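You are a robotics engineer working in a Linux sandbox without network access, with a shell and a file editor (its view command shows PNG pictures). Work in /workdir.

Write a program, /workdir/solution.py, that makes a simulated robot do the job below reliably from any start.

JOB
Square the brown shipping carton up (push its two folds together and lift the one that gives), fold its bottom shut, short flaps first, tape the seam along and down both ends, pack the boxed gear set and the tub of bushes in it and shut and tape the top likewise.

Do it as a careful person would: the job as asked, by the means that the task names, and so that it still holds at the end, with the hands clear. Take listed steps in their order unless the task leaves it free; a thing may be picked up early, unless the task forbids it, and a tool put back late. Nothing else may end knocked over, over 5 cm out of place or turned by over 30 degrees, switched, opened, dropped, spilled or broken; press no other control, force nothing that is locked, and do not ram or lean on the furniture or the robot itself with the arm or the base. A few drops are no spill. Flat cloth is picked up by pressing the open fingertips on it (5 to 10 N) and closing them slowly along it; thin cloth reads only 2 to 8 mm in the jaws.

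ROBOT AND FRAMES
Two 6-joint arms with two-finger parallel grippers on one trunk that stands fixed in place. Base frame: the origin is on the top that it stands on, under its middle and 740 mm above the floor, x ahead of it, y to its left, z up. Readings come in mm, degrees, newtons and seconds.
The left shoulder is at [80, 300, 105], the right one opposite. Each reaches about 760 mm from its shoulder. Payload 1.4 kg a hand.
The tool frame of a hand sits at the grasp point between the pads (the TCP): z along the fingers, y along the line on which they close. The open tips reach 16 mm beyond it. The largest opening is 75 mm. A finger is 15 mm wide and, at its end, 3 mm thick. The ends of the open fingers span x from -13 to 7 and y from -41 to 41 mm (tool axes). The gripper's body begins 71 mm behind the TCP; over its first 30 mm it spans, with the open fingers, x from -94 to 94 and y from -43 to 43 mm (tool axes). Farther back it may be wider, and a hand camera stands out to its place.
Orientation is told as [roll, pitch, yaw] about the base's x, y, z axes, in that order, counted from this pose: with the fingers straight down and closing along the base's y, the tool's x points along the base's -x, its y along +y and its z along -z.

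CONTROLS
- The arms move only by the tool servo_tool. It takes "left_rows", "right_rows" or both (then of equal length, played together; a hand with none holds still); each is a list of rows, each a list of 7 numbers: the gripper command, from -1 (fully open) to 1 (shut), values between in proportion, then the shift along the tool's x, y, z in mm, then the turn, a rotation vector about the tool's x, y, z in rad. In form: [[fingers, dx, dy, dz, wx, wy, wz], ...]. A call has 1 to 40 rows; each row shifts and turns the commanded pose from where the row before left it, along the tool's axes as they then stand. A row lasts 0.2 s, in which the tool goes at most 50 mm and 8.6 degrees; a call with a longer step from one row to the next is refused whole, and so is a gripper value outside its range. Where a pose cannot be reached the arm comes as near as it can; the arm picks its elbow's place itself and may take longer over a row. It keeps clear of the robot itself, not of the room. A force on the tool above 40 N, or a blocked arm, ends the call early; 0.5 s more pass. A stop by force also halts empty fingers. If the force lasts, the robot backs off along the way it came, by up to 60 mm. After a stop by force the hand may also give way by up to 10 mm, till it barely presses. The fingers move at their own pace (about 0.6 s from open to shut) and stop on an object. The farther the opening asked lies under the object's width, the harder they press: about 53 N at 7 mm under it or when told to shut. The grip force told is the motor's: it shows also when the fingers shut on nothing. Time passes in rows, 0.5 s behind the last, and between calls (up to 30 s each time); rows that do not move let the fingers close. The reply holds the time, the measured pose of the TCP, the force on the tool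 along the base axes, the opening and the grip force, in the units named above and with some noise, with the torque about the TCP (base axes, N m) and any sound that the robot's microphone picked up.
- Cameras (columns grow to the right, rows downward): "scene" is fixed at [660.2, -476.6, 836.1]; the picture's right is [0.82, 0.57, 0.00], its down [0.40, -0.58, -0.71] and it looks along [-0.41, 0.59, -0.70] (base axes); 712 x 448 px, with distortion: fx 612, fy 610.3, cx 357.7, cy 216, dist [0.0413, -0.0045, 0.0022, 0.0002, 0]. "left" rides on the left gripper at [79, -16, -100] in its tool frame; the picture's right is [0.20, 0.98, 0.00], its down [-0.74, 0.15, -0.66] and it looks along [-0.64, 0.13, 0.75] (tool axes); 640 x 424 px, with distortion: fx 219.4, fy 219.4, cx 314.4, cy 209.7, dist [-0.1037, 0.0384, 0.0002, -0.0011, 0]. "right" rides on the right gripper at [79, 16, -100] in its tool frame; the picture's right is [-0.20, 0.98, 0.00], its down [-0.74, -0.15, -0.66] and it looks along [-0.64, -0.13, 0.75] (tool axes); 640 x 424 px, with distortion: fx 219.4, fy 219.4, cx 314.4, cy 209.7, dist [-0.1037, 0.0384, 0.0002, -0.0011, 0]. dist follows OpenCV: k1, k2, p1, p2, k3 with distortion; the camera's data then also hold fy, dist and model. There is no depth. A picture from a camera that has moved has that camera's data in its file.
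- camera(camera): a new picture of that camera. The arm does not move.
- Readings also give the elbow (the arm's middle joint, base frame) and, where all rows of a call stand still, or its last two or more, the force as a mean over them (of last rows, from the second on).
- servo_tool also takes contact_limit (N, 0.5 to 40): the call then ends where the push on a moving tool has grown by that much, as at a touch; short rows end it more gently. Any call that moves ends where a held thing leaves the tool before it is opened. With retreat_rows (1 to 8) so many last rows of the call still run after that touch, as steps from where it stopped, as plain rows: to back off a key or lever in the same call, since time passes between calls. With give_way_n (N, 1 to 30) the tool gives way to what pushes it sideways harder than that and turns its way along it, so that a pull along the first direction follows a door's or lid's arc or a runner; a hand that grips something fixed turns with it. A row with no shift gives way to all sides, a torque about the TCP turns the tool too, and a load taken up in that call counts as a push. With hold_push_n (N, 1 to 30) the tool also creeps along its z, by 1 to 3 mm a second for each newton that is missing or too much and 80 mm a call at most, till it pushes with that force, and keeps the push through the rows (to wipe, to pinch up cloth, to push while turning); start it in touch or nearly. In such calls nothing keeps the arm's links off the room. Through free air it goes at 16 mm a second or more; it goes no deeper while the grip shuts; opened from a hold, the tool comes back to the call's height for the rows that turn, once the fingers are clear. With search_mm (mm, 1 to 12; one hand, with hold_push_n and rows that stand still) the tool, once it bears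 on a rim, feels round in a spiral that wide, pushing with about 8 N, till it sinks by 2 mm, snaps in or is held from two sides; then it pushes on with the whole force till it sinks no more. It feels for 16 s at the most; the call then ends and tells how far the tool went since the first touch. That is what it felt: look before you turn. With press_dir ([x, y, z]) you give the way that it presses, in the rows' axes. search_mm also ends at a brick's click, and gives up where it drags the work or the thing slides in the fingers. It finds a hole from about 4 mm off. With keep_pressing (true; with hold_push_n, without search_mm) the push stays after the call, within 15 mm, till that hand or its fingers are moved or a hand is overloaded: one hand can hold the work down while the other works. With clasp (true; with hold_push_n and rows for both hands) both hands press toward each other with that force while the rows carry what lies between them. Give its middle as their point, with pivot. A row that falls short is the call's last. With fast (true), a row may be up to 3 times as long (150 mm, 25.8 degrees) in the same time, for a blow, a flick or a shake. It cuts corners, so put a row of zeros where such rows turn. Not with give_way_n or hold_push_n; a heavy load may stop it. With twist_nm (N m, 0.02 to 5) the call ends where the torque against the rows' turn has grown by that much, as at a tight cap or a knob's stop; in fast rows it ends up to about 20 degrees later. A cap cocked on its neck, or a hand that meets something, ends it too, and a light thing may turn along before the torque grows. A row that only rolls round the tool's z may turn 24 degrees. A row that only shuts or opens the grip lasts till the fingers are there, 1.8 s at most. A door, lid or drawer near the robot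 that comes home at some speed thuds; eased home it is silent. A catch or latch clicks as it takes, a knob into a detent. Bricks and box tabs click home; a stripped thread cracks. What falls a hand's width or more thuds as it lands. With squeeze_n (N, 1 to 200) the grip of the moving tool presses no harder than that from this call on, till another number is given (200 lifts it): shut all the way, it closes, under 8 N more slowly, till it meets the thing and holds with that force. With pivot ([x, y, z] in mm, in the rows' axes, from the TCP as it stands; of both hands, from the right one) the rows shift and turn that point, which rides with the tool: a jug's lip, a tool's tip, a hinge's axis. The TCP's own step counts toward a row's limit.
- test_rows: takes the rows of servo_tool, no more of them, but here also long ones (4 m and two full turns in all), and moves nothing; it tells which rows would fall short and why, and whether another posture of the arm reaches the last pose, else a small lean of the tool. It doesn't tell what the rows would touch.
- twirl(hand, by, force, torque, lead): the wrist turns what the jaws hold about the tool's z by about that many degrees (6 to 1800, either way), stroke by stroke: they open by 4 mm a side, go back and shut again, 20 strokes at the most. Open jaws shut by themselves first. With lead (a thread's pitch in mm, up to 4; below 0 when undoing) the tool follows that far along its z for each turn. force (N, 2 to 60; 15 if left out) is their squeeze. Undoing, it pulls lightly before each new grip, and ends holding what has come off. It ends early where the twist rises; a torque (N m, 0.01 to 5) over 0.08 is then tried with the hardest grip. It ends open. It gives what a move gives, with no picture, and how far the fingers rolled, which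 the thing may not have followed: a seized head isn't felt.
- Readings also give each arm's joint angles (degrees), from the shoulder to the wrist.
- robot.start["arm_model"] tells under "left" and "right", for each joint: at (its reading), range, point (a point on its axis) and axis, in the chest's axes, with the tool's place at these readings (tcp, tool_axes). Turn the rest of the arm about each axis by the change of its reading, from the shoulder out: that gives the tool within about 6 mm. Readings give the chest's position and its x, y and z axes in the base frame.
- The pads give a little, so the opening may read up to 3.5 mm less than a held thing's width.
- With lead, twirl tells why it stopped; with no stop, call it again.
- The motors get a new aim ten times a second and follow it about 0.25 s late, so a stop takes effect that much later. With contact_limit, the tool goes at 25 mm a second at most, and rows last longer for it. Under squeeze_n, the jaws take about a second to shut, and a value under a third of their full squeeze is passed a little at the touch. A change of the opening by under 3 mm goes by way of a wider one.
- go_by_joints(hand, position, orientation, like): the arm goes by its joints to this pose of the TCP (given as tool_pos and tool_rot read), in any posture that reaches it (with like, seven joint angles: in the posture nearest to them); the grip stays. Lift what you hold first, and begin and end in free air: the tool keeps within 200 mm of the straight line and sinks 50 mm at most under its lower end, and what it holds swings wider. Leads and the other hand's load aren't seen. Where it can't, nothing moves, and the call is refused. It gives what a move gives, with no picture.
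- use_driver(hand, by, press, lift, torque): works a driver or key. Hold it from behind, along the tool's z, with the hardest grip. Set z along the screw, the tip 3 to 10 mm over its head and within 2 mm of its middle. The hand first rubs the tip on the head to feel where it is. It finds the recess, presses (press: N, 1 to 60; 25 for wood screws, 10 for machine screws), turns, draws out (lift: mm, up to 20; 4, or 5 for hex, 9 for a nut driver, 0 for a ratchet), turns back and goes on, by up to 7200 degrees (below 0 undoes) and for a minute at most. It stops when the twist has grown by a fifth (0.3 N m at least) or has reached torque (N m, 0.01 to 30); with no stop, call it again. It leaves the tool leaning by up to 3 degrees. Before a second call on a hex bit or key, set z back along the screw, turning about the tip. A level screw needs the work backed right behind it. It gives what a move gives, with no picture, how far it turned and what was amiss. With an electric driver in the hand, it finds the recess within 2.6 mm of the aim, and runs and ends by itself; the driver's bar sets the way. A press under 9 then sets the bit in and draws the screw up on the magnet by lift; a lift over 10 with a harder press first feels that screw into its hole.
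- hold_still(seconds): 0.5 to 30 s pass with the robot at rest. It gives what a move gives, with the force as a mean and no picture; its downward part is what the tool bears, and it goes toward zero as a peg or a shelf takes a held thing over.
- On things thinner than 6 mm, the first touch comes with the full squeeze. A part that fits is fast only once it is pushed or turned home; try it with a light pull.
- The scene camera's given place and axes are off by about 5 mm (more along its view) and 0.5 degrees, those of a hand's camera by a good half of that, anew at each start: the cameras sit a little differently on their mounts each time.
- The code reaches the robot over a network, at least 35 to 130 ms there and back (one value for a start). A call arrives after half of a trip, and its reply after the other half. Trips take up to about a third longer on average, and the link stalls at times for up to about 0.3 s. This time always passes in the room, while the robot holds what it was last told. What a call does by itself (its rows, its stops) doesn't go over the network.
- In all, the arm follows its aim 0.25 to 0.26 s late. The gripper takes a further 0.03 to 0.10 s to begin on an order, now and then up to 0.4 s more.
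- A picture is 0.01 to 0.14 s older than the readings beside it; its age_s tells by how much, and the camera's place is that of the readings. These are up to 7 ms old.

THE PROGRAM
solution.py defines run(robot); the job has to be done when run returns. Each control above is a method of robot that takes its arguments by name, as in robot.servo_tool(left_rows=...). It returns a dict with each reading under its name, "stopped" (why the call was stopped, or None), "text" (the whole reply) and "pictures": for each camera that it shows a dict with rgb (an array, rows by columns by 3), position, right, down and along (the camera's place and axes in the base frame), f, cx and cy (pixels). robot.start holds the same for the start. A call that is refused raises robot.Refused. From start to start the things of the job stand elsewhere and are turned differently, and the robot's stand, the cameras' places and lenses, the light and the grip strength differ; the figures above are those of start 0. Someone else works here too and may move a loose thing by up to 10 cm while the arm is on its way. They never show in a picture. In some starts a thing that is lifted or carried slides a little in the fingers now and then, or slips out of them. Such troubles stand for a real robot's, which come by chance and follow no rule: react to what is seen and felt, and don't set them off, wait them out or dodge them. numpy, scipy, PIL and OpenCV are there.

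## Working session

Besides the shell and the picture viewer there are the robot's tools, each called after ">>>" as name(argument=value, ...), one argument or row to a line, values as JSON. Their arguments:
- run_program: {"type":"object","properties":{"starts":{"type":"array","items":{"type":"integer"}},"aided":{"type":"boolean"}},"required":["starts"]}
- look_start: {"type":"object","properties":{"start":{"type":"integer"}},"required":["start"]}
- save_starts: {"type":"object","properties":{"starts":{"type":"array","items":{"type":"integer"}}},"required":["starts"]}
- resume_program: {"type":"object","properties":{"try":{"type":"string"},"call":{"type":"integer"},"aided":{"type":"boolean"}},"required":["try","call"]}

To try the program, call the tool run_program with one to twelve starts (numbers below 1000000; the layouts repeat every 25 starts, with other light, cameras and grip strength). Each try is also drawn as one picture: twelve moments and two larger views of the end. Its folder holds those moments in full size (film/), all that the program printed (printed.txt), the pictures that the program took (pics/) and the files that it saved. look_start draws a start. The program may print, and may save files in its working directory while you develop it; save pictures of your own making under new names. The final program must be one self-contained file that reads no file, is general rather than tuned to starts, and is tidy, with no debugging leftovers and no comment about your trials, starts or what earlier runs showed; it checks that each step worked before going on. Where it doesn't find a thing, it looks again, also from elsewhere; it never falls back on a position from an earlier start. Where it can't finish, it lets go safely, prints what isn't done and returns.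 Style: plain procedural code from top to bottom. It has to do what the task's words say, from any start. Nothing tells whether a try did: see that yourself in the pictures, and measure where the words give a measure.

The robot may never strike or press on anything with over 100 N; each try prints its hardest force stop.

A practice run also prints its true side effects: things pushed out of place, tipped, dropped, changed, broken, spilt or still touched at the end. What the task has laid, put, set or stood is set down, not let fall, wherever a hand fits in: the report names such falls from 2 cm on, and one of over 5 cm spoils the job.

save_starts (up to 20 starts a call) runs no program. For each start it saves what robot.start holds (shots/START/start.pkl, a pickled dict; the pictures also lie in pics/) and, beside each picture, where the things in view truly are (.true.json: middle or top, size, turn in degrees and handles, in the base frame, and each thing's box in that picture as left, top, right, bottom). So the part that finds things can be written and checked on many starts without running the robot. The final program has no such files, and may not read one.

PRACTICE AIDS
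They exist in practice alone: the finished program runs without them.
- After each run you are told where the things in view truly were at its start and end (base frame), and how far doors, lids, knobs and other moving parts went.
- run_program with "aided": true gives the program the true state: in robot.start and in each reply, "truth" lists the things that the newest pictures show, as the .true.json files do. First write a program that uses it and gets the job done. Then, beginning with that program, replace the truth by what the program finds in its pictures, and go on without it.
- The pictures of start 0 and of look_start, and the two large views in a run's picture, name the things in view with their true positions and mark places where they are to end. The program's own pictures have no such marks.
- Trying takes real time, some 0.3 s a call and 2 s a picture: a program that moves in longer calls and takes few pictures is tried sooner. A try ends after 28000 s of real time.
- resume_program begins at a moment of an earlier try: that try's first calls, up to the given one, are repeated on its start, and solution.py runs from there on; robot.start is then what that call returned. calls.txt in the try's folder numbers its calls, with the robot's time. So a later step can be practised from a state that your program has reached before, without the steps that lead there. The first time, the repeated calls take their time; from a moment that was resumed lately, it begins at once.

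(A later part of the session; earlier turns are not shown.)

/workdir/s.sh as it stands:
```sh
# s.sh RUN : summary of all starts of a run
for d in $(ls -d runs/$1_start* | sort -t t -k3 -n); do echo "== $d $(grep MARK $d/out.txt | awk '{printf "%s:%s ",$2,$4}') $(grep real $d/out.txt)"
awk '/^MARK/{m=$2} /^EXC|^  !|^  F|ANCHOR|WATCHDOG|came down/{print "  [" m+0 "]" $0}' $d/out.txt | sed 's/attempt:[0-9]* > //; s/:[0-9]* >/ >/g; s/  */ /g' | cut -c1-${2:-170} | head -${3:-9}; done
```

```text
truly, at the start (base frame, mm): brown shipping carton middle [215.0, 140.0, 2.0], turned 90.0 degrees; boxed gear set middle [309.0, -122.0, 18.0], turned 121.0 degrees; brown shipping carton inside top [257.0, 140.0, 79.0], turned 90.0 degrees; tub of bushes middle [152.0, -12.0, 19.0], turned 123.0 degrees; brown shipping carton back bottom flap middle [301.0, 290.0, 11.0], turned to 0.0 degrees (shut 90.0, open 0.0); blue plug middle [325.0, -444.0, 7.0], turned -90.0 degrees; brown shipping carton back wall middle [215.0, 290.0, 11.0], turned to 178.0 degrees (shut 90.0, open 0.0); brown shipping carton front bottom flap middle [301.0, 140.0, 2.0], turned to 0.0 degrees (shut 90.0, open 0.0); brown shipping carton left bottom flap middle [297.0, 110.0, 8.0], turned to 0.0 degrees (shut 90.0, open 0.0); blue plug middle [325.0, -496.0, 7.0], turned -90.0 degrees; brown shipping carton left wall middle [215.0, 110.0, 8.0], turned to 2.0 degrees (shut 90.0, open 0.0); brown shipping carton back top flap middle [129.0, 290.0, 11.0], turned to 0.0 degrees (shut 90.0, open 0.0); blue motor lead middle [201.0, -470.0, 3.0]; brown shipping carton front top flap middle [129.0, 140.0, 2.0], turned to 0.0 degrees (shut 90.0, open 0.0); brown shipping carton left top flap middle [133.0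, 110.0, 8.0], turned to 0.0 degrees (shut 90.0, open 0.0); red tape gun middle [186.0, 541.0, 29.0], turned -170.0 degrees
truly, at the end (base frame, mm): brown shipping carton middle [188.0, 156.0, 50.0], turned 44.0 degrees; brown shipping carton right top flap middle [289.0, 147.0, 94.0], turned to 90.0 degrees (shut 90.0, open 0.0); brown shipping carton right wall middle [317.0, 173.0, 50.0], turned to 91.6 degrees (shut 90.0, open 0.0); blue plug middle [325.0, -444.0, 7.0], turned -90.0 degrees; brown shipping carton front top flap middle [215.0, 128.0, 98.0], turned to 90.3 degrees (shut 90.0, open 0.0); brown shipping carton back top flap middle [265.0, 70.0, 98.0], turned to 90.3 degrees (shut 90.0, open 0.0); blue plug middle [325.0, -496.0, 7.0], turned -90.0 degrees; blue motor lead middle [201.0, -470.0, 3.0]; brown shipping carton back wall middle [291.0, 42.0, 50.0], turned to 88.4 degrees (shut 90.0, open 0.0); brown shipping carton left top flap middle [191.0, 51.0, 94.0], turned to 90.0 degrees (shut 90.0, open 0.0); red tape gun middle [188.0, 552.0, 29.0], turned -172.0 degrees; brown shipping carton left wall middle [162.0, 25.0, 50.0], turned to 91.6 degrees (shut 90.0, open 0.0)
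truly, parts that move: brown shipping carton back bottom flap turns from 90 (shut) to 0 (open) degrees: 0 at the start, -1.4 to 90.4 on the way, 90 at the end; brown shipping carton back wall turns from 90 (shut) to 0 (open) degrees: 178 at the start, 45 to 178 on the way, 88.4 at the end; brown shipping carton front bottom flap turns from 90 (shut) to 0 (open) degrees: 0 at the start, -1.4 to 90.4 on the way, 90 at the end; brown shipping carton left bottom flap turns from 90 (shut) to 0 (open) degrees: 0 at the start, 0 to 151.8 on the way, 89.7 at the end; brown shipping carton left wall turns from 90 (shut) to 0 (open) degrees: 2 at the start, 2 to 135 on the way, 91.6 at the end; brown shipping carton back top flap turns from 90 (shut) to 0 (open) degrees: 0 at the start, -1.2 to 90.3 on the way, 90.3 at the end; brown shipping carton front top flap turns from 90 (shut) to 0 (open) degrees: 0 at the start, -0.4 to 90.3 on the way, 90.3 at the end; brown shipping carton left top flap turns from 90 (shut) to 0 (open) degrees: 0 at the start, 0 to 129 on the way, 90 at the end

start 120: the program ran to its end; ended at 1187 s after 583 calls; force stops 0; side effects: none; picture: runs/098_start120/film.png
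truly, at the start (base frame, mm): brown shipping carton middle [215.0, 140.0, 2.0], turned 90.0 degrees; boxed gear set middle [319.0, -148.0, 18.0], turned 51.0 degrees; brown shipping carton inside top [257.0, 140.0, 79.0], turned 90.0 degrees; tub of bushes middle [178.0, -6.0, 19.0], turned 71.0 degrees; brown shipping carton back bottom flap middle [301.0, 290.0, 11.0], turned to 0.0 degrees (shut 90.0, open 0.0); blue plug middle [325.0, -444.0, 7.0], turned -90.0 degrees; brown shipping carton back wall middle [215.0, 290.0, 11.0], turned to 178.0 degrees (shut 90.0, open 0.0); brown shipping carton front bottom flap middle [301.0, 140.0, 2.0], turned to 0.0 degrees (shut 90.0, open 0.0); brown shipping carton left bottom flap middle [297.0, 110.0, 8.0], turned to 0.0 degrees (shut 90.0, open 0.0); blue plug middle [325.0, -496.0, 7.0], turned -90.0 degrees; brown shipping carton left wall middle [215.0, 110.0, 8.0], turned to 2.0 degrees (shut 90.0, open 0.0); brown shipping carton back top flap middle [129.0, 290.0, 11.0], turned to 0.0 degrees (shut 90.0, open 0.0); blue motor lead middle [201.0, -470.0, 3.0]; brown shipping carton front top flap middle [129.0, 140.0, 2.0], turned to 0.0 degrees (shut 90.0, open 0.0); brown shipping carton left top flap middle [133.0, 110.0, 8.0], turned to 0.0 degrees (shut 90.0, open 0.0); red tape gun middle [186.0, 541.0, 29.0], turned -170.0 degrees
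truly, at the end (base frame, mm): brown shipping carton middle [195.0, 147.0, 50.0], turned 44.0 degrees; brown shipping carton right top flap middle [301.0, 140.0, 94.0], turned to 90.0 degrees (shut 90.0, open 0.0); brown shipping carton right wall middle [328.0, 168.0, 50.0], turned to 87.6 degrees (shut 90.0, open 0.0); blue plug middle [325.0, -444.0, 7.0], turned -90.0 degrees; brown shipping carton front top flap middle [222.0, 120.0, 98.0], turned to 90.3 degrees (shut 90.0, open 0.0); brown shipping carton back top flap middle [280.0, 68.0, 98.0], turned to 90.3 degrees (shut 90.0, open 0.0); blue plug middle [325.0, -496.0, 7.0], turned -90.0 degrees; blue motor lead middle [201.0, -470.0, 3.0]; brown shipping carton back wall middle [306.0, 41.0, 50.0], turned to 92.4 degrees (shut 90.0, open 0.0); brown shipping carton left top flap middle [200.0, 47.0, 94.0], turned to 90.0 degrees (shut 90.0, open 0.0); red tape gun middle [172.0, 544.0, 29.0], turned -171.0 degrees; brown shipping carton left wall middle [174.0, 20.0, 50.0], turned to 87.6 degrees (shut 90.0, open 0.0)
truly, parts that move: brown shipping carton back bottom flap turns from 90 (shut) to 0 (open) degrees: 0 at the start, 0 to 90.3 on the way, 90 at the end; brown shipping carton back wall turns from 90 (shut) to 0 (open) degrees: 178 at the start, 45 to 178 on the way, 92.4 at the end; brown shipping carton front bottom flap turns from 90 (shut) to 0 (open) degrees: 0 at the start, 0 to 90.4 on the way, 90 at the end; brown shipping carton left bottom flap turns from 90 (shut) to 0 (open) degrees: 0 at the start, 0 to 153.1 on the way, 89.7 at the end; brown shipping carton left wall turns from 90 (shut) to 0 (open) degrees: 2 at the start, 2 to 135 on the way, 87.6 at the end; brown shipping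 carton back top flap turns from 90 (shut) to 0 (open) degrees: 0 at the start, -2.7 to 90.3 on the way, 90.3 at the end; brown shipping carton front top flap turns from 90 (shut) to 0 (open) degrees: 0 at the start, 0 to 90.3 on the way, 90.3 at the end; brown shipping carton left top flap turns from 90 (shut) to 0 (open) degrees: 0 at the start, 0 to 128.8 on the way, 90 at the end

start 111: the program ran to its end; ended at 1070 s after 544 calls; force stops 0; side effects: order box back bottom is still touched; order box front bottom is still touched; order gun is still touched; picture: runs/098_start111/film.png
truly, at the start (base frame, mm): brown shipping carton middle [215.0, 140.0, 2.0], turned 90.0 degrees; boxed gear set middle [336.0, -91.0, 18.0], turned -10.0 degrees; brown shipping carton inside top [257.0, 140.0, 79.0], turned 90.0 degrees; tub of bushes middle [318.0, -173.0, 19.0], turned 11.0 degrees; brown shipping carton back bottom flap middle [301.0, 290.0, 11.0], turned to 0.0 degrees (shut 90.0, open 0.0); blue plug middle [325.0, -444.0, 7.0], turned -90.0 degrees; brown shipping carton back wall middle [215.0, 290.0, 11.0], turned to 178.0 degrees (shut 90.0, open 0.0); brown shipping carton front bottom flap middle [301.0, 140.0, 2.0], turned to 0.0 degrees (shut 90.0, open 0.0); brown shipping carton left bottom flap middle [297.0, 110.0, 8.0], turned to 0.0 degrees (shut 90.0, open 0.0); blue plug middle [325.0, -496.0, 7.0], turned -90.0 degrees; brown shipping carton left wall middle [215.0, 110.0, 8.0], turned to 2.0 degrees (shut 90.0, open 0.0); brown shipping carton back top flap middle [129.0, 290.0, 11.0], turned to 0.0 degrees (shut 90.0, open 0.0); blue motor lead middle [201.0, -470.0, 3.0]; brown shipping carton front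 top flap middle [129.0, 140.0, 2.0], turned to 0.0 degrees (shut 90.0, open 0.0); brown shipping carton left top flap middle [133.0, 110.0, 8.0], turned to 0.0 degrees (shut 90.0, open 0.0); red tape gun middle [186.0, 541.0, 29.0], turned -170.0 degrees
truly, at the end (base frame, mm): brown shipping carton middle [293.0, 43.0, 124.0], turned 46.0 degrees; brown shipping carton inside top [237.0, 96.0, 166.0], turned 46.0 degrees; tub of bushes middle [313.0, 475.0, 19.0], turned -168.0 degrees; brown shipping carton right bottom flap middle [286.0, 149.0, 168.0], turned to 90.4 degrees (shut 90.0, open 0.0); brown shipping carton back bottom flap middle [209.0, 132.0, 194.0], turned to 56.0 degrees (shut 90.0, open 0.0); brown shipping carton front bottom flap middle [270.0, 65.0, 193.0], turned to 57.0 degrees (shut 90.0, open 0.0); brown shipping carton right wall middle [314.0, 175.0, 124.0], turned to 87.4 degrees (shut 90.0, open 0.0); brown shipping carton back wall middle [187.0, 154.0, 124.0], turned to 92.6 degrees (shut 90.0, open 0.0); brown shipping carton left bottom flap middle [193.0, 48.0, 167.0], turned to 91.9 degrees (shut 90.0, open 0.0); brown shipping carton right top flap middle [314.0, 175.0, 42.0], turned to 0.0 degrees (shut 90.0, open 0.0); brown shipping carton left wall middle [165.0, 21.0, 124.0], turned to 87.4 degrees (shut 90.0, open 0.0); brown shipping carton front top flap middle [293.0, 42.0, 38.0], turned to -0.4 degrees (shut 90.0, open 0.0); brown shipping carton left top flap middle [165.0, 21.0, 42.0], turned to -0.7 degrees (shut 90.0, open 0.0)
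truly, parts that move: brown shipping carton back bottom flap turns from 90 (shut) to 0 (open) degrees: 0 at the start, -1.5 to 90.3 on the way, 56 at the end; brown shipping carton back wall turns from 90 (shut) to 0 (open) degrees: 178 at the start, 45 to 178 on the way, 92.6 at the end; brown shipping carton front bottom flap turns from 90 (shut) to 0 (open) degrees: 0 at the start, -1.5 to 90.4 on the way, 57 at the end; brown shipping carton left bottom flap turns from 90 (shut) to 0 (open) degrees: 0 at the start, -0.1 to 152.3 on the way, 91.9 at the end; brown shipping carton left wall turns from 90 (shut) to 0 (open) degrees: 2 at the start, 2 to 135 on the way, 87.4 at the end; brown shipping carton back top flap turns from 90 (shut) to 0 (open) degrees: 0 at the start, -5.9 to 6.2 on the way, 0.8 at the end; brown shipping carton front top flap turns from 90 (shut) to 0 (open) degrees: 0 at the start, -0.8 to 3.5 on the way, -0.4 at the end; brown shipping carton left top flap turns from 90 (shut) to 0 (open) degrees: 0 at the start, -1.3 to 0 on the way, -0.7 at the end
Could not tape the bottom: the robot stopped short (out of reach)
Could not tape the bottom: the robot stopped short (out of reach)
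Could not tape the bottom: the robot stopped short (out of reach)
Could not tape the bottom: the robot stopped short (out of reach)
Could not let go: the left arm finds no free way
Could not tape the bottom: the robot stopped short (out of reach)
Could not let go: the robot stopped short (out of reach)
```

```bash
cd /workdir; sh s.sh 098 2>&1 | cut -c1-220 | head -120
```

```text
== runs/098_start100 1:53 2:92 3:175 4:240 5:315 6:376 7:414 8:450 9:504 10:596  real 1362 cpu 60 MB 286
== runs/098_start101 1:52 2:112 3:197 4:276 5:354 6:421 7:453 8:490 9:547 10:655  real 1492 cpu 66 MB 296
 [1] ! 62 ['stopped in row 7 (right hand): the held thing left the tool; the commanded pose is now the measured one']
 [1]EXC Trouble('the robot stopped short (stopped in row 7 (right hand): the held thing left the tool; the commanded pose is now the measured one)') clear_table > hand_to
 [1]ANCHOR right [-0.1 0. 0. -0.1 0.1 0. ]
 [9]ANCHOR left [ 0.6 0.8 0.1 -0.7 -0.8 4.2]
== runs/098_start105 1:53 2:104 3:187 4:249 5:377 6:428 7:458 8:487 9:552 10:680  real 1605 cpu 96 MB 304
 [5] ! 410 ['the right forearm leant on something, up to 6 N']
== runs/098_start107 1:52 2:88 3:152 4:229 5:308 6:358 7:387 8:424 9:512 10:598  real 1488 cpu 63 MB 277
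 [8] ! 449 ['right hand out of reach, approached as far as the arm can: row 15 (row 15: the arm would meet the other arm; short by 4.0 mm and 2.0 degrees)']
 [8]EXC Trouble('the robot stopped short (out of reach)') fold_top > fold_shut > trap_short_flaps > meet_flaps > travel > follow > send:371
 [8] ! 451 ['left hand out of reach, approached as far as the arm can: row 2 (row 2: the arm would meet the other arm; short by 11.0 mm and 0.0 degrees)']
 [8]EXC Trouble('the robot stopped short (out of reach)') back_off > follow > send:371
 [8]ANCHOR left [ 0.1 0. 0. 0. -0.1 0. ]
 [8]ANCHOR right [ 0.4 -0.6 -0.8 0.6 -1.2 -0.7]
== runs/098_start111 1:54 2:99 3:201 4:264  real 1331 cpu 93 MB 283
 [4] ! 310 ['left hand out of reach, approached as far as the arm can: row 6 (row 6: the arm would meet the other arm; short by 3.0 mm and 0.0 degrees)']
 [4]EXC Trouble('the robot stopped short (out of reach)') tape > tape_seam > tape_near_end > roll > straight > through > through > follow > send:371
 [4]ANCHOR left [ 0.3 -0.8 1.1 -2. -0.4 -0.2]
 [4] ! 316 ['the right forearm leant on something, up to 18 N']
 [4] ! 388 ['left hand out of reach, approached as far as the arm can: row 6 (row 6: the arm would meet the other arm; short by 4.0 mm and 0.0 degrees)']
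 [4]EXC Trouble('the robot stopped short (out of reach)') tape > tape_seam > tape_near_end > roll > straight > through > through > follow > send:371
 [4]ANCHOR left [ 0.4 -1.3 2. -2.6 -0.8 -0.3]
 [4] ! 464 ['left hand out of reach, approached as far as the arm can: row 6 (row 6: the arm would meet the other arm; short by 5.0 mm and 0.0 degrees)']
 [4]EXC Trouble('the robot stopped short (out of reach)') tape > tape_seam > tape_near_end > roll > straight > through > through > follow > send:371
== runs/098_start112 1:53 2:83 3:165 4:226 5:367 6:433 7:466 8:508 9:571 10:712  real 1744 cpu 112 MB 302
== runs/098_start115 1:53 2:81 3:162 4:221 5:344 6:420 7:450 8:481 9:533 10:671  real 1596 cpu 88 MB 288
 [9]ANCHOR left [ 0.3 -2.2 -0.4 3.6 -0.3 1. ]
== runs/098_start116 1:53 2:92 3:173 4:244 5:321 6:380 7:414 8:449 9:503 10:582  real 1447 cpu 61 MB 289
== runs/098_start118 1:53 2:93 3:173 4:236 5:326 6:390 7:422 8:458 9:514 10:608  real 1426 cpu 61 MB 281
== runs/098_start119 1:54 2:84 3:164 4:243 5:318 6:398 7:430 8:463 9:517 10:599  real 1478 cpu 65 MB 286
== runs/098_start120 1:53 2:84 3:167 4:242 5:320 6:373 7:404 8:434 9:500 10:580  real 1354 cpu 62 MB 301
== runs/098_start122 1:52 2:82 3:161 4:224 5:356 6:417 7:451 8:487 9:541 10:683  real 1774 cpu 104 MB 303
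```

```bash
cd /workdir; cat o.sh; wc -l src/*; cat src/k_*.py
```

```text
# o.sh RUN_start FROM_MARK [TO_MARK]
awk -v a="$2" -v b="${3:-99}" '/^MARK/{m=$2} (m+0>=a+0 && m+0<b+0){print}' runs/$1/out.txt | sed 's/-0\. / 0 /g; s/\. / /g; s/\.\]/]/g; s/  */ /g; s/\[ /[/g' | cut -c1-200
   173 src/a_base.py
    78 src/b_see.py
   203 src/c_move.py
   185 src/d_plan.py
    65 src/e_things.py
   294 src/f_look.py
   312 src/g_find.py
   206 src/h_work.py
   174 src/i_turn.py
   141 src/j_fold.py
   232 src/k_tape.py
   340 src/m_pack.py
   214 src/p_job.py
    25 src/w_devonly.py
   141 src/x_dev.py
    54 src/z_early.txt
  2837 total


# ---------------------------------------------------------------- taping

GUN_WEIGHT, GUN_MIDDLE = 4.5, np.array([15.0, -3.0, 29.0])
END = LONG / 2 + CARD
TAIL = 53.0  # how far the roller goes down each end
PRESS, PULL, HOLD = 6.3, 1.8, 13.0  # newtons on the roller, to unwind the tape, and under the hand that holds the carton


def seam_frame(box):
    """A frame on the shut side that is up, with x along the seam and away from the robot."""
    T = box["T"]
    yaw = wrap(2 * yaw_of(T)) / 2
    return spot(T[0, 3], T[1, 3], yaw, T[2, 3] + HIGH / 2 + CARD)


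def rolling(seam, along, up, forward):
    """The tool's pose with the roller's axle at a place of the seam's frame and the gun leaning forward."""
    R = ry(forward) @ np.column_stack([-EZ, -EX, EY])
    return seam @ frame([along, 0, up], R) @ frame(-ROLLER) @ S["grip"]


def holding(seam, along, up, skew, tilt):
    """The right hand with a fingertip on either side of the seam."""
    return touching(at(seam, [along, 0, up]), lean(yaw_of(seam) + skew, tilt, 180), -EZ)


def hold_flaps():
    """Press both long flaps flat with the open fingers of the right hand near the seam's far end, and see where that leaves the carton."""
    seam, flaps = seam_frame(S["box"]), loose_flaps(S["box"])
    use_fingertips({"right": 75.0})
    travel("right", holding(seam, 65, 65, 46, 49), margin=10)
    settle("right", within=2.5)
    straight({"right": holding(seam, 67, 6, 47, 40)}, 8, {"right": -2 * EZ})
    straight({"right": holding(seam, 68, -2, 48, 40)}, 5, {"right": -9 * EZ})
    box, share = fit_shut(shaded(take("scene", "right"), gun_blocks()), bent(S["box"], flaps, 90))
    judge(box, share)  #D
    far, angle = apart(box["T"], S["box"]["T"])
    if share > 0.45 and (far > 22 or angle > 9):
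        raise Trouble("the carton has slid away under the hand")
    note_carton(bent(box if share > 0.45 else S["box"], flaps, 90))


def lift_holder():
    """Lift the right hand straight up, since flaps that no tape holds spring after it."""
    straight({"right": aim("right")}, pushes={"right": NO_PUSH}, least=2)
    straight({"right": reaching("right", shifted(aim("right"), 65 * EZ))}, 9)
    travel("right", HOME, margin=14)


def gun_blocks():
    return [block(tool("left") @ inv(S["grip"]), [-154, -63, 0], [154, 63, 58])]


def bring_gun():
    """Hang the gun before the carton's near end, by way of the air over the carton."""
    seam = seam_frame(S["box"])
    make_room("left", rolling(seam, -END, 100, 8))
    travel("left", rolling(seam, -40, 105, 12), margin=25, pace=0.7)
    straight({"left": rolling(seam, -END - ROLLER_RADIUS - 28, 100, 8)}, 14)
    straight({"left": rolling(seam, -END - ROLLER_RADIUS - 24, -TAIL, 4)}, 16)


def measure_grip():
    """See with the other hand's camera how the gun hangs in the fingers, and where the carton stands."""
    G = tool("left") @ inv(S["grip"])
    watch("right", np.vstack([at(G, GUN_BALLS[:, :3]), carton_points(S["box"])[::9]]), 35, 130)
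    check_hold("left")
    views = take("scene", "right")
    if not see_grip("left", views + take("left")):
        raise Trouble("the gun has slid in the fingers")
    box, share = fit_carton(shaded(views, gun_blocks()), S["box"], 110)
    judge(box, share)  #D
    if share > 0.55 and apart(box["T"], S["box"]["T"])[0] > 20:
        raise Trouble("the carton has been moved")


def roll(along, up, forward, push, step=4.0, least=1, hold=None):
    """Take the roller to a place of the seam's frame with a push (along, up); gives what is heard on the way."""
    seam = S["seam"]
    goals, pushes = {"left": rolling(seam @ frame(-S["drift"] * EY), along, up, forward)}, {"left": seam[:3, [0, 2]] @ push}
    if hold is not None:
        goals["right"], pushes["right"] = aim("right"), seam[:3, [0, 2]] @ hold
    before, way = len(S["heard"]), np.linalg.norm(roller()[[0, 2]] - [along, up])
    straight(goals, step, pushes, least)
    S["drift"] = np.clip(S["drift"] + np.interp(way, [6, 30], [0.15, 0.7]) * roller()[1], -10, 10)
    say('roll', round(along), up, forward, roller().round(0), felt_push("left"), S["heard"][before:])  #D
    return S["heard"][before:]


def roller():
    return at(inv(S["seam"]), tip("left"))


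def tape_near_end():
    """Stick the tape's end to the near wall and roll it up and over the edge; False if no tape comes off."""
    r, wall = ROLLER_RADIUS, -END - ROLLER_RADIUS
    for aside in (0, 9, -18, 27, -36):
        S["seam"] = S["seam"] @ frame(aside * EY)
        roll(wall - 16, -TAIL, 3, (0, 0), 6)
        settle("left", within=2.5)
        S["drift"] = 0.0
        roll(wall, -TAIL, 3, (0.7, 0))
        roll(wall, -TAIL, 3, (PRESS, 0), least=4, hold=(-0.4 * PRESS, -HOLD))
        S["seam"] = S["seam"] @ frame((roller()[0] - wall - 4) * EX)
        if "rip" in roll(wall + 2, -9, 3, (PRESS, PULL / 2), 5):
            break
        roll(wall - 16, -12, 3, (0, 0), least=4, hold=(0, -9))
    else:
        return False
    S["heard"] = S["heard"].rpartition("rip")[2]
    tell()  #D
    roll(wall + 2, 3, 3, (1, 0.5), least=3, hold=(0, -9))
    for up in (11, 16, 21):
        roll(wall + 2, r + up, 3, (0.4, 0))
        if roller()[2] > r + 2:
            break
    for ahead in (15, 20, 25, 30):
        roll(ahead - END, r + up - 4, 3, (0.4, 0))
        if roller()[0] > 10 - END:
            break
    roll(ahead - END, r, 3, (0.4, -PRESS), least=5)
    return "snap" not in S["heard"]


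def roll_top(stops):
    """Roll along the top to these places in turn; False if the tape tears or does not come off."""
    for along in stops:
        forward, was = np.interp(along, [-90, 0, 60, 94], [3, 25, 40, 48]), roller()[0]
        for aside in (0, 9, -18, 27):
            if aside:
                S["seam"] = S["seam"] @ frame(aside * EY)
                roll(along, ROLLER_RADIUS + 8, forward, (0, 0), least=3)
                roll(was, ROLLER_RADIUS + 8, forward, (0, 0), 6)
                roll(was, ROLLER_RADIUS, forward, (0, -PRESS - 1), least=4)
            if "rip" in roll(along, ROLLER_RADIUS, forward, (PULL, -PRESS - 1), 5):
                break
        else:
            return False
        if "snap" in S["heard"]:
            return False
    return True


def tape_along():
    """Roll the tape along the seam, and set the right hand on it behind the gun; False if that fails."""
    seam = seam_frame(S["box"])
    if not roll_top((-55, -17, 22, 60)):
        return False
    mates = [np.vstack(body("left", S["aim"]["left"]))] * 2
    choice = easiest("right", [(s, t) for s in (45, 30, 60) for t in (35, 45, 25)],
                     lambda c: [holding(seam, -55, up, *c) for up in (25, 0)], [None] * 2, 75.0, mates)
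    travel("right", holding(seam, -55, 25, *choice), margin=14)
    straight({"right": holding(seam, -55, -2, *choice)}, 6)
    straight({"right": aim("right")}, pushes={"right": -HOLD * EZ}, least=3)
    roll(END - 15, ROLLER_RADIUS, 48, (PULL, -PRESS), 5)
    return True


def tape_far_end():
    """Roll the tape over the far edge and down the wall, and tip the blade into it; False if it ends too high."""
    r, wall = ROLLER_RADIUS, END + ROLLER_RADIUS
    roll(END - 1, r, 48, (PULL, -PRESS), 3)
    # The gun catches on the edge unless the roller goes round it well clear of the wall.
    for out in (15, 20, 26, 32):
        if roller()[0] < wall + 8 and roller()[2] > -14:
            roll(wall + out - 3, 6, 51, (PULL, 0), least=3)
        roll(wall + out, -5 - out, 52, (0.5, 0), least=3)
        if roller()[2] < -15:
            roll(wall, -5 - out, 52, (-0.7, -0.5))
            roll(wall, -5 - out, 52, (-PRESS, -0.7), least=4, hold=(0.4 * PRESS, -HOLD))
            before = S["heard"]
            heard = roll(wall, -TAIL - 2, 52, (-PRESS, -PULL), least=2)
            if roller()[2] < 15 - TAIL:
                break
    else:
        raise Trouble("the roller does not get down the far end")
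    whole = "rip" in heard.partition("snap")[0] and "snap" not in before
    tell()  #D
    for forward in (42, 35, 28, 20):
        if "snap" in roll(wall, -TAIL, forward, (-PRESS, -0.7), 6):
            break
    roll(wall + 8, -TAIL, forward, (0, 0), least=4, hold=(0, -6))
    roll(wall + 25, 20 - TAIL, 45, (0, 0), 8)
    return whole


def tape_seam():
    """Lay one strip up the near end, along the seam and down the far end; True if it is whole."""
    S.update(heard="", seam=seam_frame(S["box"]), drift=0.0)
    whole = tape_near_end()
    lift_holder()
    if whole and tape_along():
        whole = tape_far_end()
        lift_holder()
        return whole
    roll(roller()[0], 80, np.interp(roller()[0], [-80, 60], [8, 40]), (0, 0), 10)
    return False


def tape_seen(views, face, places, least):
    """Whether a face looks more orange at these places of its x axis than beside them, or in part glares as tape does."""
    points = at(face, lattice(places, [-54, -5, 5, 54], 0)).reshape(-1, 4, 3)
    looked, taped = np.zeros((2, len(points)), bool)
    for view in views:
        warm, _, light = np.where(seen(view, points), np.moveaxis(sample(colours(view), project(view, points)), 2, 0), np.nan)
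        warmer = warm[:, 1:3].min(1) - np.maximum(np.fmax(warm[:, 0], warm[:, 3]), S["tint"][view["camera"]][0] + 0.8)
        brighter = light[:, 1:3].min(1) - np.fmax(light[:, 0], light[:, 3])
        shown, orange = np.isfinite(warmer), warmer > least
        glare = shown & (np.convolve(~orange & (brighter > 0.1), np.ones(5), "same") > 0)
        looked, taped = looked | shown, taped | orange | (glare & orange.any())
        say('tape', view["camera"][0], (warmer * 100).round(), glare.sum())  #D
    return taped.sum() > 0.85 * max(looked.sum(), 0.6 * len(points))


def is_taped(shut, whole):
    """Look at the tape along the seam and at its far end; an end that was heard and felt to be whole may be out of sight."""
    views = []
    for steep, aside in ((45, 130), (30, 280)):
        for hand in HANDS:
            watch(hand, carton_points(shut)[::3], steep, aside)
        views += take("scene", *HANDS)
        shut = fit_shut(views, shut)[0]
        judge(shut, 0)  #D
        if tape_seen(views, seam_frame(shut), np.arange(-96, 97, 12), 0.2):
            break
    else:
        return False
    end = seam_frame(note_carton(shut)) @ frame(END * EX, ry(90))
    watch("left", at(end, border(25, 54, 0) + 25 * EX), 20, front=end[:3, 2])
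    return tape_seen(take("left"), end, np.arange(18, 39, 4), 0.11) or whole
```

```bash
cd /workdir; sh o.sh 098_start111 4 | head -150
```

```text
MARK 4 call 264 t 530.7
easiest left 26 [-80 57 -60]
easiest right 26 [90 57 -135]
slack 2.0
 on [-21 -14 18] [12 -3 21]
 on [-31 -15 18] [12 -1 21]
 T [228 104 123] rpy [0 0 45] a 87.4 [92 91 53 53 -1 0 1 -1]
 V 0.75 [245 96 121] yaw 44 a 87 [91 91 52 50 -1 1 3 -0] | err [17 -8 -2] 1.4 -0.4 [-1 0 -1 -3 0 1 2 1]
find gun [207.3 533.3] -171 [0.3 0.5 0.7] 0.92 0.61
hold gun 21.8
grip [-4 2 0] 0.8 [5 0.6 -2.4 -0.1 -0.8 0.1] 0.61 [-59 -17.6 20.4] -4.8
 G centre [21 -11 29] handle [-71 -31 30] torques [-15 -26 -61 -1 8 -9]
hold gun 21.8
grip [-4 4 2] 1.18 [2.3 2.2 -0.7 0 -2.3 0 ] 0.5 [-56.3 -19.2 16.8] -4.3
 G centre [-1 7 40] handle [-94 -9 41] torques [71 3 96 -10 -19 -2]
 V 0.92 [243 99 121] yaw 43 a 87 [91 90 49 52 -1 1 2 -0] | err [14 -5 -2] 1.7 -0.0 [-1 -1 -4 -1 -1 1 0 1]
 V 0.81 [245 96 121] yaw 43 a 87 [90 90 90 90 -1 1 3 -0] | err [16 -8 -2] 2.0 -0.0 [-2 -1 0 0 0 1 2 1]
roll -137 -53.0 3 [-136 0 -46] [1 -1.2 -1.6] 
roll -121 -53.0 3 [-123 0 -53] [1.9 -0.5 -1.6] 
roll -121 -53.0 3 [-117 2 -58] [4.3 3.7 -1 ] 
 ! 310 ['left hand out of reach, approached as far as the arm can: row 6 (row 6: the arm would meet the other arm; short by 3.0 mm and 0.0 degrees)']
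EXC Trouble('the robot stopped short (out of reach)') tape:2538 > tape_seam:2023 > tape_near_end:1938 > roll:1917 > straight:408 > through:2725 > through:400 > follow:392 > send:371
hold gun 21.8
ANCHOR left [0.3 -0.8 1.1 -2 -0.4 -0.2]
 ! 316 ['the right forearm leant on something, up to 18 N']
hold gun 21.8
grip [-2 2 0] 0.79 [-0.9 0.9 -2.4 0.1 -1.2 0.5] 0.75 [-55.1 -17.9 20.4] -5.2
 G centre [25 -12 28] handle [-68 -31 30] torques [-6 46 51 -8 5 3]
hold gun 21.8
 V 0.83 [250 70 121] yaw 41 a 88 [93 90 54 53 -1 2 1 -0] | err [14 -6 -2] 1.3 -0.1 [1 0 1 0 0 2 0 0]
easiest left 27 [-80 57 -60]
easiest right 27 [90 57 -135]
slack 3.6
 on [-17 -15 18] [9 -1 18]
 on [-25 -15 15] [10 0 19]
 T [234 100 123] rpy [0 0 44] a 87.4 [92 90 53 53 -1 0 1 0]
 V 0.76 [250 94 120] yaw 44 a 87 [91 85 51 51 -1 2 2 1] | err [16 -6 -3] 0.7 -0.5 [-1 -5 -2 -2 -1 2 1 1]
easiest left 26 [-80 57 -60]
easiest right 26 [90 57 -135]
slack 2.6
 on [-18 -16 16] [11 -1 19]
 on [-29 -15 12] [11 -1 18]
 T [231 102 123] rpy [0 0 45] a 87.4 [92 90 53 53 -1 0 1 0]
 V 0.71 [248 96 119] yaw 43 a 87 [89 83 51 49 -1 2 3 2] | err [16 -7 -4] 1.2 -0.6 [-3 -8 -3 -4 0 1 2 2]
find gun [196.4 529.6] -170 [6.4 2.7 0.7] 0.91 0.62
hold gun 22.0
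grip [-4 4 2] 0.81 [3.2 0.6 -0.6 -0.1 -0.8 0.2] 0.51 [-57.1 -17.6 16.7] -2.8
 G centre [22 -11 27] handle [-71 -31 24] torques [53 -52 22 -8 -7 9]
hold gun 22.0
grip [-4 2 0] 1.2 [6.3 3.3 1.7 -0.1 -0.3 0.1] 0.48 [-60.3 -20.3 16.3] -4.3
 G centre [-5 5 39] handle [-99 -10 40] torques [-78 -13 22 4 -3 -5]
 V 0.82 [245 99 119] yaw 42 a 88 [88 83 50 52 -1 1 1 2] | err [14 -4 -4] 1.9 0.3 [-4 -7 -3 -1 -1 1 1 2]
 V 0.8 [247 96 119] yaw 42 a 88 [90 90 90 90 -1 2 3 2] | err [15 -7 -4] 1.9 0.2 [-2 0 0 0 0 1 2 2]
roll -137 -53.0 3 [-137 -1 -50] [-0.2 -0.1 -0.1] 
roll -121 -53.0 3 [-124 -5 -49] [-1.5 2.1 1 ] 
roll -121 -53.0 3 [-117 -2 -51] [2.8 5 -0.2] heard: rip
 ! 388 ['left hand out of reach, approached as far as the arm can: row 6 (row 6: the arm would meet the other arm; short by 4.0 mm and 0.0 degrees)']
EXC Trouble('the robot stopped short (out of reach)') tape:2538 > tape_seam:2023 > tape_near_end:1938 > roll:1917 > straight:408 > through:2725 > through:400 > follow:392 > send:371
hold gun 22.0
ANCHOR left [0.4 -1.3 2 -2.6 -0.8 -0.3]
hold gun 22.0
grip [-6 4 2] 0.8 [0.9 0.6 -0.8 0.1 -0.9 0.4] 0.54 [-52.8 -17.7 17 ] -2.9
 G centre [25 -11 28] handle [-67 -30 26] torques [8 47 -70 -1 -3 6]
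hold gun 22.0
 V 0.85 [236 74 119] yaw 44 a 88 [92 88 52 52 -1 2 1 2] | err [14 -5 -4] 1.7 0.3 [0 -2 0 -1 0 2 0 1]
easiest left 27 [-80 57 -60]
easiest right 27 [90 57 -135]
slack 3.5
 on [-16 -15 14] [8 -1 18]
 on [-27 -15 11] [9 -1 18]
 T [233 102 123] rpy [0 0 45] a 87.4 [92 90 52 53 -1 0 0 1]
 V 0.68 [249 96 118] yaw 44 a 87 [88 82 49 49 -1 2 2 3] | err [16 -7 -5] 1.2 -0.5 [-4 -9 -3 -4 0 2 2 2]
easiest left 26 [-80 57 -60]
easiest right 27 [90 57 -135]
slack 2.8
 on [-19 -16 14] [12 -1 14]
 on [-28 -15 11] [12 0 14]
 T [231 103 123] rpy [0 0 45] a 87.4 [92 90 52 53 -1 0 0 1]
 V 0.66 [247 98 117] yaw 44 a 87 [91 81 48 49 -1 2 3 4] | err [15 -6 -6] 1.0 -0.4 [-1 -10 -5 -4 0 1 2 3]
find gun [193.3 530.2] -170 [3 -1.1 -0.2] 0.91 0.66
hold gun 21.8
grip [-6 4 4] 0.77 [4 0.5 -0.4 -0.1 -1.2 0.2] 0.5 [-55.8 -17.5 16.7] -1.2
 G centre [21 -11 27] handle [-71 -31 23] torques [20 -21 -23 -3 -6 -3]
hold gun 21.8
grip [-4 0 0] 1.19 [-0.6 1.9 3.7 -0.2 3.2 -0.7] 0.36 [-53.1 -18.8 16.6] -0.8
 G centre [-1 7 40] handle [-95 -9 37] torques [-10 -14 60 7 -11 -6]
 V 0.88 [245 101 117] yaw 42 a 88 [91 88 49 52 -1 2 1 4] | err [13 -2 -6] 2.5 0.8 [-1 -3 -4 -1 -1 2 0 3]
 V 0.69 [247 96 117] yaw 43 a 88 [90 90 90 90 -1 2 3 4] | err [15 -7 -6] 1.8 0.2 [-2 0 17 0 0 1 3 3]
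roll -137 -53.0 3 [-139 -3 -46] [-0.1 -0.1 -0.9] 
roll -121 -53.0 3 [-122 1 -53] [0.6 0.4 -0.4] 
roll -121 -53.0 3 [-115 1 -56] [3.6 4.3 -0.5] 
 ! 464 ['left hand out of reach, approached as far as the arm can: row 6 (row 6: the arm would meet the other arm; short by 5.0 mm and 0.0 degrees)']
EXC Trouble('the robot stopped short (out of reach)') tape:2538 > tape_seam:2023 > tape_near_end:1938 > roll:1917 > straight:408 > through:2725 > through:400 > follow:392 > send:371
hold gun 21.8
ANCHOR left [0.3 -0.9 2.2 -2 -0.7 -0.5]
 ! 469 ['the right forearm leant on something, up to 4 N']
hold gun 21.8
grip [-8 4 0] 0.61 [1.3 0.5 -1.2 0.1 -2.4 0.2] 0.58 [-51.4 -17.5 17 ] -6.4
 G centre [24 -12 24] handle [-69 -32 21] torques [-14 39 -19 -9 -1 7]
hold gun 21.8
 V 0.69 [232 76 117] yaw 39 a 88 [80 82 49 68 -1 2 0 4] | err [13 -3 -6] 2.6 0.9 [-12 -9 -2 15 0 2 0 3]
easiest left 27 [-80 57 -60]
easiest right 28 [90 57 -135]
slack 3.8
 on [-15 -16 12] [1 0 16]
 on [-19 -15 9] [2 -1 16]
 T [238 98 123] rpy [0 0 44] a 87.4 [92 90 52 53 -1 0 0 1]
 V 0.67 [252 95 116] yaw 42 a 88 [83 88 45 50 -1 2 1 6] | err [14 -4 -7] 1.4 0.1 [-9 -2 -6 -3 -1 2 1 5]
find gun [189.4 528.4] -171 [4.2 1.1 -0.4] 0.9 0.64
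hold gun 21.7
grip [-6 0 0] 0.78 [1.5 0.7 -1.2 0 -1.8 0.3] 0.52 [-53.5 -17.7 21.1] -5.8
 G centre [24 -11 27] handle [-68 -30 30] torques [64 25 -68 -2 -6 9]
hold gun 21.7
grip [-6 0 0] 1.19 [0.8 2.4 4.4 -0.1 2 -0.7] 0.4 [-52.6 -19.3 15.8] -2.0
 G centre [-1 7 41] handle [-95 -9 37] torques [-35 -37 40 7 -4 -1]
 V 0.81 [251 97 116] yaw 41 a 89 [87 89 47 52 -1 2 0 6] | err [13 -2 -7] 2.3 1.1 [-5 -2 -5 -1 -1 2 0 5]
 V 0.7 [252 94 116] yaw 40 a 89 [90 90 90 90 -1 2 1 6] | err [13 -5 -8] 3.2 1.4 [-2 0 0 0 -1 2 1 5]
roll -137 -53.0 3 [-139 -6 -47] [-2.9 2.2 0.5] 
roll -121 -53.0 3 [-121 -4 -42] [-1.1 1.4 0.3] 
roll -121 -53.0 3 [-114 -2 -44] [1.6 5.3 0.4] 
 ! 533 ['left hand out of reach, approached as far as the arm can: row 6 (row 6: the arm would meet the other arm; short by 5.0 mm and 0.0 degrees)']
EXC Trouble('the robot stopped short (out of reach)') tape:2538 > tape_seam:2023 > tape_near_end:1938 > roll:1917 > straight:408 > through:2725 > through:400 > follow:392 > send:371
hold gun 21.7
ANCHOR left [0.2 -0.6 1.7 -2.6 -0.6 -0.4]
EXC NoWay('the left arm finds no free way') attempt:2595 > let_go:2584 > put:2254 > travel:573 > low_route:560 > route:549
 ! 538 ["left hand out of reach, approached as far as the arm can: row 1 (row 1: the arm can't take that pose from this posture; short by 0.0 mm and 9.0 degrees)"]
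EXC Trouble('the robot stopped short (out of reach)') attempt:2595 > tape:2534 > fetch:2338 > pick:2210 > release:2142 > jaws:428 > send:371
hold gun 59.8
ANCHOR left [0 4.4 -11.4 8.6 -0.1 0.4]
 ! 544 ['left hand out of reach, approached as far as the arm can: row 1 (row 1: the arm would meet the other arm; short by 12.0 mm and 4.0 degrees)']
EXC Trouble('the robot stopped short (out of reach)') attempt:2595 > let_go:2587 > seek:1195 > watch:1094 > go_to_best:1082 > travel:583 > follow:392 > send:371
real 1331 cpu 93 MB 283
```

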